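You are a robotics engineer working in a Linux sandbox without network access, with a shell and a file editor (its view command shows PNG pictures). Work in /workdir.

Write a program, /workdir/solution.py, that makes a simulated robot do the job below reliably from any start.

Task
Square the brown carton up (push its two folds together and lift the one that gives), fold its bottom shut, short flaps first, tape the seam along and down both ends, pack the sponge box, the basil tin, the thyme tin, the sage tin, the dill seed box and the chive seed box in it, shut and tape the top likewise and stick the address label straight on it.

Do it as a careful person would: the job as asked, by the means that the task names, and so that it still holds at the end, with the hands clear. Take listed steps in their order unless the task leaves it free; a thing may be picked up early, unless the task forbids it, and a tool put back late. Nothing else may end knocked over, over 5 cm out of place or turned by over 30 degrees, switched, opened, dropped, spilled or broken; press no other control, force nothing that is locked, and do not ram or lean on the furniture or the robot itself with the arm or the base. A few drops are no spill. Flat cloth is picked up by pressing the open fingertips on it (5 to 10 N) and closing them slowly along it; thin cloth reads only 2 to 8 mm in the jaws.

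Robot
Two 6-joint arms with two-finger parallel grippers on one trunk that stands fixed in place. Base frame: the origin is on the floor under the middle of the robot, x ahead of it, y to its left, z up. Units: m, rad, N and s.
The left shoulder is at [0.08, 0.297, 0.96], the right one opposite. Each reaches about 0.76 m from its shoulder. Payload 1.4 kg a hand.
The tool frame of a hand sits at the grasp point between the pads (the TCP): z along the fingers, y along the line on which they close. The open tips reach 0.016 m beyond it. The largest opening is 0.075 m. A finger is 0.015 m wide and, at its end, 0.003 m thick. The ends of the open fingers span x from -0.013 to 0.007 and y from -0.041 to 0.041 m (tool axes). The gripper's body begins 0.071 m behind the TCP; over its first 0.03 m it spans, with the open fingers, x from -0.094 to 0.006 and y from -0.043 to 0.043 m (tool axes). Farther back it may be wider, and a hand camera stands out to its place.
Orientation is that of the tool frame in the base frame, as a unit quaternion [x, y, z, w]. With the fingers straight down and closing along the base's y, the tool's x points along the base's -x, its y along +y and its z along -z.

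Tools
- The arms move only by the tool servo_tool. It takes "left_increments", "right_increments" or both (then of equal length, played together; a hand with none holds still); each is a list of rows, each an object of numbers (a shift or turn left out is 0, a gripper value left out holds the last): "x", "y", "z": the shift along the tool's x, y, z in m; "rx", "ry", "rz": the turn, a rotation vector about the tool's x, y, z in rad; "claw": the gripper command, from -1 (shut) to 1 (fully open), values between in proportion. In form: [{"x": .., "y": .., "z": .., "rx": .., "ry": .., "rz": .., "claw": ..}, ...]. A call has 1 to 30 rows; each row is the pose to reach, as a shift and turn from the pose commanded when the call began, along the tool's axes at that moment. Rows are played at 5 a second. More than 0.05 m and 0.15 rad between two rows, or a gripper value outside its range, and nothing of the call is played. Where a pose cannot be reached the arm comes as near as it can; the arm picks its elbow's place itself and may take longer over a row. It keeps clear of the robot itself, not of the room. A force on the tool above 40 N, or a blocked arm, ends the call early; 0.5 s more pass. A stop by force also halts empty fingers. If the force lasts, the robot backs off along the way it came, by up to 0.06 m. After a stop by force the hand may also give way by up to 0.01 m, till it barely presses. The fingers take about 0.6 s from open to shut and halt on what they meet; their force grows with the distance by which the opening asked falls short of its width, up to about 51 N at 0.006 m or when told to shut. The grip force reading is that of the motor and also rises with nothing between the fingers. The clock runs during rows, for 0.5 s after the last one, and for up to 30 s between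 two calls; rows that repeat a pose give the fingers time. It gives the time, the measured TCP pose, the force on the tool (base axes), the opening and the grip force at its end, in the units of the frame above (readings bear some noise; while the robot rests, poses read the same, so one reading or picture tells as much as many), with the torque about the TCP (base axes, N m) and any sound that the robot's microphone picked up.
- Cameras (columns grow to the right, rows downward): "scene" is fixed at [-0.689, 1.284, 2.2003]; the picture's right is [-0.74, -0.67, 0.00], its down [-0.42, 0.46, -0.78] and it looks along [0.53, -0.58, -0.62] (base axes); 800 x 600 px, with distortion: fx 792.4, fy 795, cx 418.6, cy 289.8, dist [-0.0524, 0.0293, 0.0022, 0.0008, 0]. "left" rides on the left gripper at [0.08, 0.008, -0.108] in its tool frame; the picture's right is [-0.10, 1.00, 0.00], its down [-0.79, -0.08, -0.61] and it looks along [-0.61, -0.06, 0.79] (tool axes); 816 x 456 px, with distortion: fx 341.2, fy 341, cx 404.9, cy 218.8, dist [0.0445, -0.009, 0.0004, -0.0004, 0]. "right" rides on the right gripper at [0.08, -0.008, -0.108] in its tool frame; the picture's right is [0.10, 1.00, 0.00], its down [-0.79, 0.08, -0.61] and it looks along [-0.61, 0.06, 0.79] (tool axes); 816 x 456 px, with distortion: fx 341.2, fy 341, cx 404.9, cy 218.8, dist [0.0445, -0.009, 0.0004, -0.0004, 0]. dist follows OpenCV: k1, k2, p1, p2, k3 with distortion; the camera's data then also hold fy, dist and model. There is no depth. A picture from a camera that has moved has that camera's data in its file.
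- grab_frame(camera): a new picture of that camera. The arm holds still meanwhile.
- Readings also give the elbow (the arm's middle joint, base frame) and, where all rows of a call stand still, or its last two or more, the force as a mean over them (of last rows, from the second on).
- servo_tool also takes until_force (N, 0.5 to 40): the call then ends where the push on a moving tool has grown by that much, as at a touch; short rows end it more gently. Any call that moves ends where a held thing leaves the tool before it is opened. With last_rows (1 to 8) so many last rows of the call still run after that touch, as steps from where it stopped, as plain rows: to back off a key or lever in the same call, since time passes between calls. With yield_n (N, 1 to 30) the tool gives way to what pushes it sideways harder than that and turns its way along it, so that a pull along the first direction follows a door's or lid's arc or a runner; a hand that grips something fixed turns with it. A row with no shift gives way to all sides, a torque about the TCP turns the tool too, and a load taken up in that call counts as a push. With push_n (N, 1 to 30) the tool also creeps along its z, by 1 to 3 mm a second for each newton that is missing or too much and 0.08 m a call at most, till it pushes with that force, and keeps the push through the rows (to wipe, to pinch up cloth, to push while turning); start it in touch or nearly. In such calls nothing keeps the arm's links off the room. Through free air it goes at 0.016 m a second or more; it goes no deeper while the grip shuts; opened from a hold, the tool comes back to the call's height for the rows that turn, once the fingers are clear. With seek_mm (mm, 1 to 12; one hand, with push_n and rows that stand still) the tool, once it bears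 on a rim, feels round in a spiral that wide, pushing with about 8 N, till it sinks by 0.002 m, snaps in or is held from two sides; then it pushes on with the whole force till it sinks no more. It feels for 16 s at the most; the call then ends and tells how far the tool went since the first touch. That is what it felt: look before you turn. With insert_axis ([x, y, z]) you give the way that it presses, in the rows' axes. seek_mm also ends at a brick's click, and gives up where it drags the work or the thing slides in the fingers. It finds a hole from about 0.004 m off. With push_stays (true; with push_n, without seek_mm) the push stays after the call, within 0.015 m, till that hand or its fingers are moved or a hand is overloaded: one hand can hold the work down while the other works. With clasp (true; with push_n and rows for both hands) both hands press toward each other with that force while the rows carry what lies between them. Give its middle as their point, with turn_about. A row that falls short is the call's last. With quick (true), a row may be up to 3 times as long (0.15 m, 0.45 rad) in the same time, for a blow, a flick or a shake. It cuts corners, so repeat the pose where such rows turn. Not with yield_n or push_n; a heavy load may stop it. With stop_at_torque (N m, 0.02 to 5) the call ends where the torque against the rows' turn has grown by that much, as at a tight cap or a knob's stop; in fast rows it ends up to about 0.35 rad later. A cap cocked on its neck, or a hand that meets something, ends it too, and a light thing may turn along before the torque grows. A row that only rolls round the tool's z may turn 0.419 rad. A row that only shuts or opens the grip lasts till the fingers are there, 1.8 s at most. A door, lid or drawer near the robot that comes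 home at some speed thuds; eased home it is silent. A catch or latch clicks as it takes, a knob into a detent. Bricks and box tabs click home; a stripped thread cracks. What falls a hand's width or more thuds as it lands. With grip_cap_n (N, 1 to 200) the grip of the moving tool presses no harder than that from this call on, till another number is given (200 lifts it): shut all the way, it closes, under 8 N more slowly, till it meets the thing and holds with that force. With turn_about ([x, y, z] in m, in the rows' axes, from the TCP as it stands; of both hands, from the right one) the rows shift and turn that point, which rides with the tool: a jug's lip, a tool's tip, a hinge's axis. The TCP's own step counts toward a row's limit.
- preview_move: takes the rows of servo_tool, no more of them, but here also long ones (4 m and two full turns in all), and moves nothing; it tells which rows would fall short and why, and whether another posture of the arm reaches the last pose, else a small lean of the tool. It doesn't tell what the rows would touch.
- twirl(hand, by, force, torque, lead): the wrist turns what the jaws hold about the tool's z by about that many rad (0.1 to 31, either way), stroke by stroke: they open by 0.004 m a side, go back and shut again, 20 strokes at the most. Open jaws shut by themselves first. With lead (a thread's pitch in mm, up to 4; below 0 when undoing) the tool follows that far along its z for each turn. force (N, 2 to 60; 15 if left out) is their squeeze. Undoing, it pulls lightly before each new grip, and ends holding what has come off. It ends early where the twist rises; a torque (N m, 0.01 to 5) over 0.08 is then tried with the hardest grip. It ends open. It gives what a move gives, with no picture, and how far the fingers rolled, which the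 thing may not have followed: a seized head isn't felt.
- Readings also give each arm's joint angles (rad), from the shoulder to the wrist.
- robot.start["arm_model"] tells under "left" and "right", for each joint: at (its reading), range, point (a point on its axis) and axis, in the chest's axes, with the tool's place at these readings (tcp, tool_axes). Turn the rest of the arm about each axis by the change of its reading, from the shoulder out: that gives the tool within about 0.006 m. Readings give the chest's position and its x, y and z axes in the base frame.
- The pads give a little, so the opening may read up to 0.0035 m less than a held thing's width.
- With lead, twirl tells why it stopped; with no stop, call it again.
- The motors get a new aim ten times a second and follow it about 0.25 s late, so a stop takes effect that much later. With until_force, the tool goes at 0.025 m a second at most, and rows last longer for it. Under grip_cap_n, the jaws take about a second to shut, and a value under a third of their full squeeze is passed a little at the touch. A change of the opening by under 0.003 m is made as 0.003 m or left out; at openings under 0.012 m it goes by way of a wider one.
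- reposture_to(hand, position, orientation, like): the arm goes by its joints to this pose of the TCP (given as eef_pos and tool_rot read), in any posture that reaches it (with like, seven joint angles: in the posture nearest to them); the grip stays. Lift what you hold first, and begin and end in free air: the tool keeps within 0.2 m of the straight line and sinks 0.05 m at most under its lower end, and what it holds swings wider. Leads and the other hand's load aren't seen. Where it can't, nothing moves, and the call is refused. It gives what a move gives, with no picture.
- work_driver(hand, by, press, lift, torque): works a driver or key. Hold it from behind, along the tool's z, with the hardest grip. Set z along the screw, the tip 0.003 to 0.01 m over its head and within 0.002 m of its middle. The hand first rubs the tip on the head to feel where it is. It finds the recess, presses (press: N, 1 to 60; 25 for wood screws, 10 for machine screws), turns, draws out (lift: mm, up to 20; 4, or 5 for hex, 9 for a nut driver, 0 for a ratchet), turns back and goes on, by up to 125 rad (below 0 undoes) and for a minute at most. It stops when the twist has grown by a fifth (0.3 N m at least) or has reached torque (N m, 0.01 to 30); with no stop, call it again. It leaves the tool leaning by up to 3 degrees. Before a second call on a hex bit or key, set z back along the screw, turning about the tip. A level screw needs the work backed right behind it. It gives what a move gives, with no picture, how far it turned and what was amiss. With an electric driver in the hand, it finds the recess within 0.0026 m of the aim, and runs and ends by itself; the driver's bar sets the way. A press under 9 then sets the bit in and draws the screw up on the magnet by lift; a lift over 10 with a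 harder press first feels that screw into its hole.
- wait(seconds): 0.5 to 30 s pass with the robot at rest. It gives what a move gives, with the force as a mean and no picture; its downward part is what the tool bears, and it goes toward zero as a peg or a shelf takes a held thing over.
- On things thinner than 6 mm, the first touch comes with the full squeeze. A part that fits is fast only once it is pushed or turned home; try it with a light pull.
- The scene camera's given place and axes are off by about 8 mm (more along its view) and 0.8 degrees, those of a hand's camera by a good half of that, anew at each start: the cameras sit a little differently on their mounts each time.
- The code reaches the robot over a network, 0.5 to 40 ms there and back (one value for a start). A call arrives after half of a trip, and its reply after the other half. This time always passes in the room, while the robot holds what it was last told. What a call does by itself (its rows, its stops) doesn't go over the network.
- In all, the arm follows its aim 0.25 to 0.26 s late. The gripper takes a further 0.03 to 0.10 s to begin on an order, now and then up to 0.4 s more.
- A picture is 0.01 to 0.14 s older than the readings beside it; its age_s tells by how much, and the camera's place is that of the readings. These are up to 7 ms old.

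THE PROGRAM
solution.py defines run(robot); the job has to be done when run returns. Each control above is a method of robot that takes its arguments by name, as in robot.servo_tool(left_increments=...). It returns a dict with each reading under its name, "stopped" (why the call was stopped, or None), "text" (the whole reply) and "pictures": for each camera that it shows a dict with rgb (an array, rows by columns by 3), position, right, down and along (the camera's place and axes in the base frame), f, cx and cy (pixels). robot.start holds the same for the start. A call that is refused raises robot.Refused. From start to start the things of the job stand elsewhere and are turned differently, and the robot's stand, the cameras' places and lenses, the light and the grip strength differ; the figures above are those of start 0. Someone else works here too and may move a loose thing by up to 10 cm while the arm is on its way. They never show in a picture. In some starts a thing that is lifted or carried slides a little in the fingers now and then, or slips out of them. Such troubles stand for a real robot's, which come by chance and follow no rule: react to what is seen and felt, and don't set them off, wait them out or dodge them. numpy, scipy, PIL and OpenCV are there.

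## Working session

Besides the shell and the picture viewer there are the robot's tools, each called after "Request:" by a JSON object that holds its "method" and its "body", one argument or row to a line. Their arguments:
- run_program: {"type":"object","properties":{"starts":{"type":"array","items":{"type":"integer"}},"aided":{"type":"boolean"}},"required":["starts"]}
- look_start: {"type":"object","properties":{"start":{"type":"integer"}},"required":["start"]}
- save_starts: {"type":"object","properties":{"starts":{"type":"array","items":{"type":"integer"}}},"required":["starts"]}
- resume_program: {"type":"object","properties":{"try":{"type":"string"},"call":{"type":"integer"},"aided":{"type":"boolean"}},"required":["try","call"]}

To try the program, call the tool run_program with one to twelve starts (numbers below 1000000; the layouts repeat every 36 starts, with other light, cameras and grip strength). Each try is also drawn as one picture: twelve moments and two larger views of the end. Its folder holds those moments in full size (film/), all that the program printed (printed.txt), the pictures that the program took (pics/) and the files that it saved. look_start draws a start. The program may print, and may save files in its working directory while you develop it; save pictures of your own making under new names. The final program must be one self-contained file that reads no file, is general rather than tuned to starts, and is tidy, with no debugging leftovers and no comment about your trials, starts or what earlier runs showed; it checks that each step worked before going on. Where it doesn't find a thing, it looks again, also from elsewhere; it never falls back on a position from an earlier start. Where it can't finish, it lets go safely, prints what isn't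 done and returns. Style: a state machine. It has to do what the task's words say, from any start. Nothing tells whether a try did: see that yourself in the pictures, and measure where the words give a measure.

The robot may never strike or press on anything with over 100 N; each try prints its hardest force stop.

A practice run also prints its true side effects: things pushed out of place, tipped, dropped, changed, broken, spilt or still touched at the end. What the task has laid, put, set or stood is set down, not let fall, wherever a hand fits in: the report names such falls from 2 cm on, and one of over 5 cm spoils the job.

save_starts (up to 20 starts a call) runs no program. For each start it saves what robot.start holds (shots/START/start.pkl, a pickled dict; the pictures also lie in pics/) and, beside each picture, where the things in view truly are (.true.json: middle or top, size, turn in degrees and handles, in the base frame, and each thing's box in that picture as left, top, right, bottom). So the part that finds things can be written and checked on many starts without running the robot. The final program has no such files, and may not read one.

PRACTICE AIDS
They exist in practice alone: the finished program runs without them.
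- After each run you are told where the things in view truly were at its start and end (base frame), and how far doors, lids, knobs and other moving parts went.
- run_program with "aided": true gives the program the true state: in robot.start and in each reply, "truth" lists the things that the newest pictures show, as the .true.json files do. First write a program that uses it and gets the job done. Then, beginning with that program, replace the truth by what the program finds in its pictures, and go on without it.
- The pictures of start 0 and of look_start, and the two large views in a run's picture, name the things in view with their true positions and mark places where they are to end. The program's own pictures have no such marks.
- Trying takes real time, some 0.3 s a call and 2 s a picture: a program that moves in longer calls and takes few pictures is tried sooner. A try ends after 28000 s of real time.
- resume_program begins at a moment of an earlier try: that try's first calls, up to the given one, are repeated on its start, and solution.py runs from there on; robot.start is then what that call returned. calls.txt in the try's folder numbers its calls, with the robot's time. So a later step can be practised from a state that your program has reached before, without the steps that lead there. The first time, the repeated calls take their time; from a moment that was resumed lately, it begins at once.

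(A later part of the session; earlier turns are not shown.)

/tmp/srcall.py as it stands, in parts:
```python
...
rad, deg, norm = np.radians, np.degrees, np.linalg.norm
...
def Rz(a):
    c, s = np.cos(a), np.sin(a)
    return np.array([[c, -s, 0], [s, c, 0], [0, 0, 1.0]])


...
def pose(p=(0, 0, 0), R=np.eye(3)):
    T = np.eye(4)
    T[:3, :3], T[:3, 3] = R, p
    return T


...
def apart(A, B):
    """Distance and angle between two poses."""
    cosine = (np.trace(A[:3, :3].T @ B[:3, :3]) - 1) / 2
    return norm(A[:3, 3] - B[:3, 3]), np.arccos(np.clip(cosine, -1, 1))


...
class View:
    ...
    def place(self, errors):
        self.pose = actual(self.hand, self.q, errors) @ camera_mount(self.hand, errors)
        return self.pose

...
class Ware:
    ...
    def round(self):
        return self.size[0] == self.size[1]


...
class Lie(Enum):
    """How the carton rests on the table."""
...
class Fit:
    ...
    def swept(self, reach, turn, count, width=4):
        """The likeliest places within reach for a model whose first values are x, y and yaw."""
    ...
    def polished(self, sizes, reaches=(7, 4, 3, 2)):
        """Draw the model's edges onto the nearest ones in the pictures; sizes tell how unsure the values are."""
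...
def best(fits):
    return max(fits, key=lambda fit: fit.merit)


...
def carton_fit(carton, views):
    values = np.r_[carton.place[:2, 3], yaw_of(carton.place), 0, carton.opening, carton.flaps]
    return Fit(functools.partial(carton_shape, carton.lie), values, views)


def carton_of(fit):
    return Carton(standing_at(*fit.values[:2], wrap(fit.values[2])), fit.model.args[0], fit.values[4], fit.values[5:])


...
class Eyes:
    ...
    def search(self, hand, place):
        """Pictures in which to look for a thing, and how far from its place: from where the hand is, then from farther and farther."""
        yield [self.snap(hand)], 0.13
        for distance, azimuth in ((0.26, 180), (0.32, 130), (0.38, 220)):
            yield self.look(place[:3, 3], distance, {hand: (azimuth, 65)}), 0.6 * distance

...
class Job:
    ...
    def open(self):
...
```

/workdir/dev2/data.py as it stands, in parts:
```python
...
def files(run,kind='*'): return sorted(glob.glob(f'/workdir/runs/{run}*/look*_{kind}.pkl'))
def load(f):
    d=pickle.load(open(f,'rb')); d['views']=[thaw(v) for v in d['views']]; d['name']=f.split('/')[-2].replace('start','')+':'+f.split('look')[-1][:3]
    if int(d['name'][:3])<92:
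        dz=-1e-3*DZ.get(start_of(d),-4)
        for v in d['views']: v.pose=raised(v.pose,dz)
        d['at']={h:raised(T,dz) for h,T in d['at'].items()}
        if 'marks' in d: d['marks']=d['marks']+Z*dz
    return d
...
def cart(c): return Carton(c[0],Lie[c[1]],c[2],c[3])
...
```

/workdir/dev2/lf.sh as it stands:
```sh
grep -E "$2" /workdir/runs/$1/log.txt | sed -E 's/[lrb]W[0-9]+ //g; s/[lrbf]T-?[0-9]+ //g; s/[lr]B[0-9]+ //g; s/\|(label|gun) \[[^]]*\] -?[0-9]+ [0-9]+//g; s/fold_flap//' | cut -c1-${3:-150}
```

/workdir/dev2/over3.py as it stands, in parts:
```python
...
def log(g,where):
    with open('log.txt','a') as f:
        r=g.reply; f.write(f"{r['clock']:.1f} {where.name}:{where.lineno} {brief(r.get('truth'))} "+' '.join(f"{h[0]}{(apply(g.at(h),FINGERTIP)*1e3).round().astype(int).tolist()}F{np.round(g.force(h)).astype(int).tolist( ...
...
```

```bash
cd /workdir && cat > /tmp/t5.py <<'E'
from data import *
sizes=[0.004, 0.004, 0.02, 0.002, 0.02] + [0.03] * 4
rng=np.random.default_rng(int(sys.argv[1]))
def check(c,views):
    g=carton_fit(c,views); here=g.polished(sizes); o='%.2f'%here.share
    if here.share<0.25:
        there=best(fit.polished(sizes) for fit in g.swept(0.11,0.35,4,width=7)); m=carton_of(there)
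        o+='/%.2f'%there.share+'A'*bool(there.share > max(0.25, here.share + 0.1) and there.merit > here.merit + 100 and apart(m.place, c.place)[0] > 0.012)
    return o
for f in files('108_start'+sys.argv[1],'confirm'):
    d=load(f); c=cart(d['guesses'][0])
    if not (c.lie is Lie.UPRIGHT and len(d['views'])==2 and c.flaps[1::2].max()<0.5 and d['views'][0].opening>0.03): continue
    print(d['name'],check(c,d['views']),[check(replace(c,place=c.place@pose(Rz(rng.uniform(0,6.3))@X*r)),d['views']) for r in (0.015,0.025,0.025,0.05)])
E
(dev2/py /tmp/t5.py 3 > /tmp/o0 & dev2/py /tmp/t5.py 18 > /tmp/o1; wait); cat /tmp/o0 /tmp/o1
```

```text
108_3:046 0.55 ['-0.07/0.57A', '0.32', '0.06/0.56A', '0.05/0.46A']
108_3:050 0.60 ['-0.06/0.55A', '0.17/0.49A', '0.10/0.43A', '0.08/0.38A']
108_3:054 0.43 ['0.50', '-0.04/0.52A', '-0.05/0.55A', '0.18/0.49A']
108_3:058 0.65 ['-0.04/0.40A', '0.09/0.49A', '0.37', '0.01/0.53A']
108_3:062 0.56 ['0.32', '-0.04/0.45A', '0.06/0.37A', '-0.06/0.32A']
108_3:066 0.61 ['0.01/0.36A', '0.00/0.44A', '0.12/0.33A', '0.15/0.15']
108_18:042 0.41 ['0.10/0.45A', '0.34', '0.32', '0.01/0.40A']
108_18:046 0.42 ['0.07/0.41A', '0.09/0.42A', '0.02/0.33A', '0.06/0.32A']
108_18:050 0.45 ['0.12/0.44A', '0.01/0.34A', '0.09/0.33A', '0.21/0.37A']
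108_18:055 0.40 ['0.20/0.43A', '0.04/0.29A', '0.17/0.42A', '0.08/0.43A']
108_18:059 0.40 ['0.41', '0.04/0.42A', '0.02/0.29A', '0.10/0.40A']
108_18:063 0.47 ['0.13/0.48A', '0.01/0.34A', '0.11/0.35A', '0.02/0.46A']
```

```bash
cd /workdir && bash dev2/lf.sh 108_start3 "." 150 | awk '$1>1545 && $1<1606' | sed 's/, /,/g; s/w0//g' | grep -v "look:"; grep -E "fold_long:" runs/108_start3/log.txt | awk '$1>1545 && $1<1606' | grep -oE "^[0-9.]+|[fb]T-?[0-9]+" | tr '\n' ' '; echo; bash dev2/lf.sh 108_start9 "swing|# carton" 160 | awk '$1>890 && $1<1020' | sed 's/, /,/g; s/w0//g; s/[fb]B90 //g'
```

```text
1546.8 # carton n2 share 0.55 cpu 2 UPRIGHT [ 0.441 -0.091] yaw 10 open 88 [-5. 95.  3. 90.] dz 0 vs guess [1,1,1] ERR [-3,2,0]  87 [-1. 96. -1. 9
1546.8 # STATE fold_short 1
1546.8 # STATE fold_long 0
1556.0 fold_long:2088 fB90 |carton [0.519,-0.076,0.792] -80 90  l[548,-71,874]F[6,-4,-1] r[372,-244,979]F[2,-1,-1]w75
1563.8 fold_long:2088 fB90 |carton [0.519,-0.076,0.792] -80 90  l[548,-71,872]F[4,-2,-1] r[339,-105,909]F[5,0,1]
1563.8 # confirm n2 share 0.00 cpu 2  
1568.2 fold_long:2089 fB90 |carton [0.519,-0.076,0.792] -80 90  l[544,-73,877]F[-8,3,0] r[339,-105,909]F[3,0,0]
1574.4 fold_long:2090 bB90 |carton [0.513,-0.074,0.792] -78 90  l[526,-74,873]F[4,-1,1] r[413,-97,846]F[-3,1,7]
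1587.4 fold_long:2092 fB90 |carton [0.513,-0.074,0.792] -78 90  l[547,-71,873]F[3,-2,1] r[364,-100,929]F[3,-1,0]
1604.8 # carton n2 share 0.57 cpu 2 UPRIGHT [ 0.399 -0.101] yaw 29 open 88 [ 0. 95. 54. 90.] dz 3 vs guess [-43,-3,20] ERR [-3,2,0]  87 [ 2. 95. 5
1604.8 # STATE fold_long 1
1556.0 bT-1 fT-1 1563.8 bT-1 fT-1 1568.2 bT-1 fT0 1574.4 bT90 fT1 1587.4 bT53 fT2 
894.8 swing:2252 |carton [0.388,0.012,0.948] -87 143  l[392,123,940]F[-6,6,-1] r[409,-100,940]F[-5,-6,-1]
900.4 swing:2253 |carton [0.448,0.013,0.895] -87 180  l[445,124,880]F[-7,7,2] r[462,-98,879]F[-1,-8,3]
901.9 swing:2254 |carton [0.448,0.013,0.895] -87 180  l[447,148,873]F[4,0,1] r[462,-121,874]F[-6,0,-1]
911.2 # carton n2 share 0.45 cpu 3 ON_SIDE [0.447 0.01 ] yaw 4 open 88 [0. 0. 0. 0.] dz 4 vs guess [-8,-3,2] ERR [-3,-2,0]  88 [0. 0. 0. 0.] 
918.1 swing:2249 |carton [0.449,0.015,0.895] -86 180  l[387,141,819]F[2,1,1] r[349,-129,966]F[2,0,0]w75
923.0 swing:2249 |carton [0.449,0.015,0.895] -86 180  l[387,141,819]F[1,0,2] r[414,-129,819]F[3,-1,-3]
926.6 swing:2251 |carton [0.452,0.011,0.895] -87 180  l[392,117,826]F[1,11,2] r[413,-106,822]F[-1,-10,1]
930.3 swing:2252 |carton [0.457,0.012,0.903] -85 168  l[396,119,884]F[-5,6,0] r[420,-105,884]F[-4,-7,0]
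936.3 swing:2253 |carton [0.468,0.013,0.895] -85 180  l[419,119,844]F[-4,8,3] r[445,-102,845]F[-7,-8,2]
937.9 swing:2254 |carton [0.47,0.014,0.895] -86 180  l[424,143,835]F[3,0,0] r[450,-126,835]F[5,0,-1]
946.4 # carton n2 share 0.54 cpu 3 ON_SIDE [0.468 0.015] yaw 5 open 87 [0. 0. 0. 0.] dz 6 vs guess [32,4,1] ERR [-3,1,0]  87 [0. 0. 0. 0.] 
953.0 swing:2249 |carton [0.471,0.017,0.895] -85 180  l[406,146,818]F[2,0,-3] r[368,-141,982]F[1,0,-2]w75
958.0 swing:2249 |carton [0.471,0.017,0.895] -85 180  l[406,145,818]F[2,0,-2] r[439,-124,820]F[0,-1,3]
961.6 swing:2251 |carton [0.474,0.016,0.895] -86 180  l[411,120,825]F[1,10,3] r[437,-101,823]F[-1,-11,1]
965.4 swing:2252 |carton [0.479,0.016,0.907] -85 170  l[415,123,883]F[-6,5,0] r[444,-99,885]F[-7,-6,0]
971.4 swing:2253 |carton [0.494,0.02,0.895] -84 180  l[438,124,844]F[-8,8,2] r[470,-96,845]F[5,-8,5]
973.1 swing:2254 |carton [0.496,0.02,0.895] -84 180  l[442,148,835]F[7,1,-2] r[474,-120,836]F[-4,0,-1]
981.8 # carton n2 share 0.54 cpu 3 ON_SIDE [0.5   0.018] yaw 5 open 88 [0. 0. 0. 0.] dz 4 vs guess [42,0,0] ERR [-4,-1,-1]  87 [0. 0. 0. 0.] 
988.1 swing:2249 |carton [0.503,0.023,0.895] -84 180  l[438,148,820]F[0,1,3] r[390,-134,982]F[3,-2,0]w75
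992.7 swing:2249 |carton [0.503,0.023,0.895] -84 180  l[438,148,819]F[0,0,1] r[471,-120,819]F[3,0,1]
995.7 swing:2251 |carton [0.507,0.021,0.895] -84 180  l[442,124,827]F[-5,12,3] r[467,-97,826]F[4,-11,2]
999.5 swing:2252 |carton [0.529,0.024,0.829] -85 87  l[449,126,883]F[-6,6,-2] r[474,-96,884]F[-8,-8,-1]
1005.6 swing:2253 |carton [0.559,0.026,0.792] -85 90  l[475,128,841]F[-8,7,2] r[501,-93,843]F[-8,-8,2]
1007.2 swing:2254 |carton [0.559,0.027,0.792] -85 90  l[472,151,835]F[10,0,-2] r[505,-117,836]F[9,1,-1]
1015.9 # carton n2 share 0.44 cpu 4 UPRIGHT [0.484 0.019] yaw 4 open 87 [-3.  0.  4.  2.] dz 4 vs guess [-5,2,-1] ERR [-4,-2,-1]  87 [-1.  1.  1.  1.] 
```

```bash
cd /workdir && cat > /tmp/t6.py <<'E'
from data import *
sizes=[0.004, 0.004, 0.02, 0.002, 0.02] + [0.03] * 4
fs=files('107','confirm')+files('108','confirm'); n=0; t0=time.process_time()
for f in fs[int(sys.argv[1])::2]:
    d=load(f); c=cart(d['guesses'][0]); g=carton_fit(c,d['views']); here=g.polished(sizes)
    if here.share<0.45:
        n+=1; there=best(fit.polished(sizes) for fit in g.swept(0.11,0.35,4,width=7)); m=carton_of(there)
        if there.share>here.share+0.04 and apart(m.place,c.place)[0]>0.008:
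            print(d['name'],round(d['clock']),c.lie.name,len(d['views']),deg(c.flaps).round(),'here %.2f %.0f there %.2f %.0f'%(here.share,here.merit,there.share,there.merit),(apart(m.place,c.place)[0]*1e3).round(),round(deg(apart(m.place,c.place)[1])),'ALARM'*bool(there.share > max(0.25, here.share + 0.1) and there.merit > here.merit + 100 and apart(m.place, c.place)[0] > 0.012))
print(len(fs)//2,n,time.process_time()-t0)
E
(dev2/py /tmp/t6.py 0 > /tmp/o0 & dev2/py /tmp/t6.py 1 > /tmp/o1; wait); sort /tmp/o0 /tmp/o1
```

```text
107_14:066 1459 UPRIGHT 2 [-0. 96. 57. 93.] here 0.23 119 there 0.36 339 33.0 0 ALARM
107_3:013 449 BOTTOM_UP 2 [-4. 93.  1. 92.] here 0.20 76 there 0.34 341 10.0 3 
108_3:015 471 BOTTOM_UP 2 [-4. 90.  2. 93.] here 0.17 15 there 0.37 359 10.0 2 
108_3:054 1175 UPRIGHT 2 [-4. -0.  5.  0.] here 0.43 247 there 0.55 361 48.0 0 ALARM
108_3:076 1564 UPRIGHT 2 [-5. 95.  3. 90.] here 0.20 53 there 0.24 139 24.0 10 
108_9:067 1318 UPRIGHT 2 [-3.  2.  3.  1.] here 0.27 105 there 0.34 193 14.0 1 
145 84 184.106115828
145 93 195.55395956499999
```

```bash
cd /workdir && bash dev2/lf.sh 108_start3 "." 150 | awk '$1>1580 && $1<1606' | sed 's/, /,/g; s/w0//g' | cut -c1-130; cat > dev2/jump.py <<'E'
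"""carton moves during free travel"""
import sys,re,glob,numpy as np
for run in sys.argv[1:]:
  for f in sorted(glob.glob(f'/workdir/runs/{run}*/log.txt')):
    last=None; prev=''
    for l in open(f):
        m=re.search(r'\|carton \[([^]]*)\] (-?\d+) (\d+)',l)
        if not m or ' # ' in l: continue
        c=np.array([float(x) for x in m.group(1).split(',')]+[float(m.group(2))/500]); w=l.split()[1].split(':')[0]; tips=re.findall(r'([lr])\[([-\d, ]+)\]F',l)
        if last is not None and np.abs(c-last).max()>0.0045 and (w in ('look','pack','pick','take_gun','park_gun','leave','stow','tape','label','lay_label','find_label','move_gun','back_off') ):
            moved=[(h,p,q) for (h,p),(_,q) in zip(ptips,tips) if np.abs(np.array(eval(p))-eval(q)).max()>10]
            print(f.split('/')[-2],l.split()[0],prev,'->',l.split()[1],((c-last)*[1e3,1e3,1e3,500]).round().astype(int).tolist(),str(moved).replace("'",'').replace(' ',''))
        last=c; prev=l.split()[1]; ptips=tips
E
python3 dev2/jump.py 100 105_start10 107 108
```

```text
1587.4 fold_long:2092 fB90 |carton [0.513,-0.074,0.792] -78 90  l[547,-71,873]F[3,-2,1] r[364,-100,929]F[3,-1,0]
1595.2 look:1319 |carton [0.468,-0.061,0.792] -61 90  l[354,49,979]F[-2,0,0]w74 r[363,-100,928]F[2,0,0]
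1604.8 look:1319 |carton [0.468,-0.061,0.792] -61 90  l[354,48,979]F[1,0,-2]w74 r[337,-221,980]F[0,-1,1]w75
1604.8 # carton n2 share 0.57 cpu 2 UPRIGHT [ 0.399 -0.101] yaw 29 open 88 [ 0. 95. 54. 90.] dz 3 vs guess [-43,-3,20] ERR [-3,2,0
1604.8 # STATE fold_long 1
100_start0 772.2 swing:2213 -> look:1317 [3, -9, 0, -1] [(l,404,100,836,336,110,983)]
100_start0 777.0 look:1317 -> look:1317 [1, 15, 0, 1] [(r,422,-169,836,338,-182,978)]
100_start0 1008.9 pick:2254 -> stow:2282 [-5, -8, 0, -4] [(l,586,250,829,366,57,960)]
100_start0 1151.4 shove:1867 -> look:1317 [-1, -14, 0, 2] [(l,355,-22,846,294,-74,1013)]
100_start0 1194.6 spread:2007 -> look:1317 [-46, 22, 0, 14] [(l,324,-181,938,257,-122,1012)]
100_start0 1233.6 shove:1867 -> look:1317 [2, -7, 0, 0] [(l,357,-22,845,297,-24,983)]
100_start0 1367.7 fold_flap:2052 -> look:1317 [-8, 8, 0, 3] [(l,462,-149,920,324,-56,987)]
100_start2 871.2 shove:1867 -> look:1317 [3, -9, 0, -2] [(l,362,171,844,278,179,976)]
100_start2 1210.1 shove:1867 -> look:1317 [3, -10, 0, 1] [(l,374,116,842,346,86,1006)]
100_start3 630.1 fold_flap:2052 -> look:1317 [-25, -4, 0, 41] [(l,525,44,988,341,171,1012)]
100_start3 818.7 shove:1867 -> look:1317 [1, -9, 0, 4] [(l,373,109,921,312,34,1013)]
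100_start3 1134.9 look:1317 -> look:1317 [2, 10, 0, 2] [(r,457,-128,835,375,-141,982)]
100_start3 1167.9 shove:1867 -> look:1317 [-2, -8, 0, 0] [(l,500,234,847,363,241,979)]
100_start3 1174.7 look:1317 -> look:1317 [-2, 13, 0, -3] [(r,406,-31,847,314,14,980)]
100_start3 1564.4 shove:1867 -> look:1317 [0, -8, 0, 2] [(l,417,97,845,374,68,1010)]
100_start3 2328.1 back_off:536 -> look:1317 [-5, 4, 0, 2] [(l,571,11,906,360,87,980)]
100_start3 2452.4 look:1317 -> look:1317 [30, 3, 0, 4] [(r,344,-56,859,380,-187,956)]
100_start3 2667.3 look:1317 -> look:1317 [46, 10, 0, 13] [(r,340,-54,859,375,-186,956)]
100_start5 1063.5 shove:1862 -> pack:2224 [-43, 29, 0, -9] [(l,418,168,848,307,209,979),(r,427,-113,847,330,-329,964)]
100_start5 1629.8 shove:1867 -> look:1317 [1, -8, 0, 4] [(l,301,182,847,307,143,986)]
100_start5 1638.6 look:1317 -> look:1317 [-5, 0, 0, -3] [(r,554,58,846,437,-39,956)]
100_start6 990.8 look:1317 -> look:1317 [2, 10, 0, 2] [(r,437,-124,835,353,-138,982)]
100_start6 1405.3 look:1317 -> look:1317 [-7, 9, 0, -5] [(r,408,-8,848,304,12,985)]
100_start6 1480.8 look:1317 -> look:1317 [1, 5, 0, 0] [(r,409,-8,847,335,-13,981)]
100_start8 624.1 look:1317 -> look:1317 [-1, 5, 0, 0] [(r,408,-230,921,290,-206,1070)]
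100_start8 732.4 fold_flap:2052 -> look:1317 [-3, 0, 0, 4] [(l,466,-71,993,287,62,1016)]
100_start8 782.1 fold_flap:2052 -> look:1317 [-10, 3, 0, 3] [(l,469,-50,994,309,39,1048)]
100_start8 868.2 fold_flap:2052 -> look:1317 [16, 4, 1, -1] [(l,465,-70,994,283,58,1016)]
100_start8 947.0 fold_flap:2052 -> look:1317 [40, 43, 1, 22] [(l,465,-71,993,307,27,1048)]
100_start8 1052.4 fold_flap:2052 -> look:1317 [57, 54, 1, 24] [(l,469,-71,993,311,28,1048)]
100_start8 1163.5 fold_flap:2052 -> look:1317 [-35, -11, 0, 13] [(l,471,-71,994,313,27,1048)]
100_start8 1572.4 swing:2213 -> look:1317 [4, -9, 0, -2] [(l,401,100,835,335,107,982)]
100_start8 1578.0 look:1317 -> look:1317 [3, 7, 0, 2] [(r,428,-171,836,340,-184,979)]
100_start8 1606.3 shove:1867 -> look:1317 [1, -7, 0, -2] [(l,363,170,846,278,178,978)]
100_start8 1965.1 shove:1867 -> look:1317 [-5, -8, 0, 4] [(l,333,13,847,271,-49,1011)]
100_start8 1971.0 look:1317 -> look:1317 [-6, 8, 0, -2] [(r,429,-252,848,288,-258,980)]
105_start10 693.0 shove:1874 -> look:1317 [13, 13, 0, -9] [(l,325,22,921,262,-12,1015)]
105_start10 1457.1 shove:1874 -> look:1317 [4, -10, 0, 0] [(l,404,37,847,362,8,1013)]
107_start13 939.7 shove:1895 -> pack:2265 [-55, 51, 0, -9] [(l,402,106,847,278,178,980),(r,411,-178,847,330,-330,963)]
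107_start13 1778.7 shove:1895 -> look:1319 [20, -38, 0, -30] [(l,351,28,848,377,113,965),(r,547,-178,849,353,-196,937)]
107_start14 601.0 shove:1900 -> look:1319 [-1, -5, 0, 2] [(l,337,109,919,274,73,1009)]
107_start14 866.4 swing:2254 -> look:1319 [4, -9, 0, -1] [(l,411,149,834,343,158,979)]
107_start14 870.4 look:1319 -> look:1319 [3, 11, 0, 1] [(r,431,-122,836,349,-135,980)]
107_start14 900.8 swing:2254 -> look:1319 [1, -5, 0, -1] [(l,436,153,833,368,160,976)]
107_start14 905.8 look:1319 -> look:1319 [2, 5, 0, 2] [(r,462,-119,833,380,-133,982)]
107_start14 1564.1 shove:1900 -> look:1319 [-7, -4, 0, 4] [(l,302,185,842,307,147,981)]
107_start15 904.7 look:1319 -> look:1319 [0, 9, 0, 1] [(r,424,-165,835,337,-177,978)]
107_start15 935.4 look:1319 -> look:1319 [-6, 4, 0, -4] [(r,368,-140,848,297,-140,979)]
107_start15 1319.8 shove:1900 -> look:1319 [7, -11, 0, -3] [(l,404,38,848,362,8,1013)]
107_start15 1325.7 look:1319 -> look:1319 [-3, 8, 0, -2] [(r,453,-241,846,325,-231,979)]
107_start15 1356.2 spread:2051 -> look:1319 [-8, 5, 0, 2] [(l,375,-99,938,351,43,983)]
107_start17 899.9 swing:2254 -> look:1319 [5, -10, 0, -2] [(l,408,105,834,340,114,980)]
107_start17 904.8 look:1319 -> look:1319 [3, 11, 0, 1] [(r,424,-167,835,339,-178,979)]
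107_start17 937.8 swing:2254 -> look:1319 [4, -7, 0, -2] [(l,441,107,834,372,116,981)]
107_start17 942.2 look:1319 -> look:1319 [0, 9, 0, 0] [(r,454,-164,835,372,-176,983)]
107_start17 984.9 shove:1895 -> pack:2265 [-78, 66, 0, -7] [(l,443,118,846,296,197,979),(r,446,-166,845,330,-328,963)]
107_start17 1860.3 shove:1895 -> look:1319 [21, -37, 0, -34] [(l,356,30,847,390,124,962),(r,550,-176,848,354,-196,936)]
107_start3 909.9 look:1319 -> look:1319 [2, 6, 0, 2] [(r,464,-125,872,353,-132,965)]
107_start3 988.4 look:1319 -> look:1319 [-37, 3, 0, -16] [(r,406,-32,847,314,13,983)]
107_start3 1032.7 shove:1900 -> look:1319 [-2, -7, 0, 0] [(l,501,234,848,362,240,979)]
107_start3 1040.5 look:1319 -> look:1319 [-5, 9, 0, -4] [(r,405,-31,850,315,13,982)]
107_start3 1349.7 pick:2296 -> stow:2324 [-14, -22, 0, 2] [(l,608,457,815,455,120,960)]
107_start3 1487.3 shove:1900 -> look:1319 [0, -11, 0, 2] [(l,417,48,846,373,18,1010)]
107_start3 1495.1 look:1319 -> look:1319 [0, 8, 0, 0] [(r,465,-231,848,339,-220,980)]
108_start16 662.3 shove:1900 -> look:1319 [3, -21, 0, 6] [(l,348,107,920,284,71,1014)]
108_start16 671.2 look:1319 -> look:1319 [-8, 2, 0, -2] [(r,557,-83,921,393,-155,1013)]
108_start16 966.1 look:1319 -> look:1319 [2, 8, 0, 2] [(r,431,-153,834,348,-166,978)]
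108_start18 910.5 shove:1900 -> look:1319 [-1, -5, 0, 0] [(l,362,170,848,278,179,979)]
108_start18 1562.2 look:1319 -> look:1319 [-4, 0, 0, -3] [(r,555,-168,845,394,-220,954)]
108_start19 941.4 look:1319 -> look:1319 [2, 5, 0, 1] [(r,421,-166,835,335,-177,978)]
108_start19 985.7 shove:1895 -> pack:2265 [-55, 48, 0, -12] [(l,396,114,849,277,179,979),(r,410,-171,847,331,-328,962)]
108_start3 917.4 swing:2254 -> look:1319 [2, -6, 0, -1] [(l,428,141,836,363,152,981)]
108_start3 923.0 look:1319 -> look:1319 [2, 10, 0, 0] [(r,459,-126,836,375,-141,983)]
108_start3 957.2 swing:2254 -> look:1319 [4, -7, 0, -2] [(l,460,146,835,393,155,982)]
108_start3 965.2 look:1319 -> look:1319 [3, 16, 0, 3] [(r,488,-122,836,405,-137,980)]
108_start3 1432.4 shove:1900 -> look:1319 [1, -11, 0, 2] [(l,415,47,846,373,18,1011)]
108_start3 1595.2 fold_long:2092 -> look:1319 [-45, 13, 0, 17] [(l,547,-71,873,354,49,979)]
108_start9 456.0 look:1319 -> look:1319 [-7, 16, 0, -3] [(r,466,-121,920,367,-153,1036)]
108_start9 981.8 look:1319 -> look:1319 [3, 7, 0, 2] [(r,474,-120,836,391,-134,982)]
108_start9 1011.8 swing:2254 -> look:1319 [3, -6, 0, -2] [(l,472,151,835,409,160,983)]
108_start9 1015.9 look:1319 -> look:1319 [2, 10, 0, 2] [(r,504,-118,835,420,-132,981)]
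108_start9 1423.5 shove:1900 -> look:1319 [1, -11, 0, 2] [(l,414,61,847,373,31,1012)]
108_start9 1432.2 look:1319 -> look:1319 [-1, 6, 0, -1] [(r,464,-218,847,338,-208,980)]
```

```bash
cd /workdir; ls; wc -l src/*.py
```

```text
dev
dev2
old
pics
runs
shots
solution.py
src
start0
   137 src/a_geometry.py
   142 src/b_arms.py
   259 src/c_rig.py
   210 src/d_sight.py
   167 src/e_things.py
   360 src/e_zmodels.py
   224 src/f_eyes.py
   213 src/g_touches.py
   681 src/h_job.py
  2393 total
```

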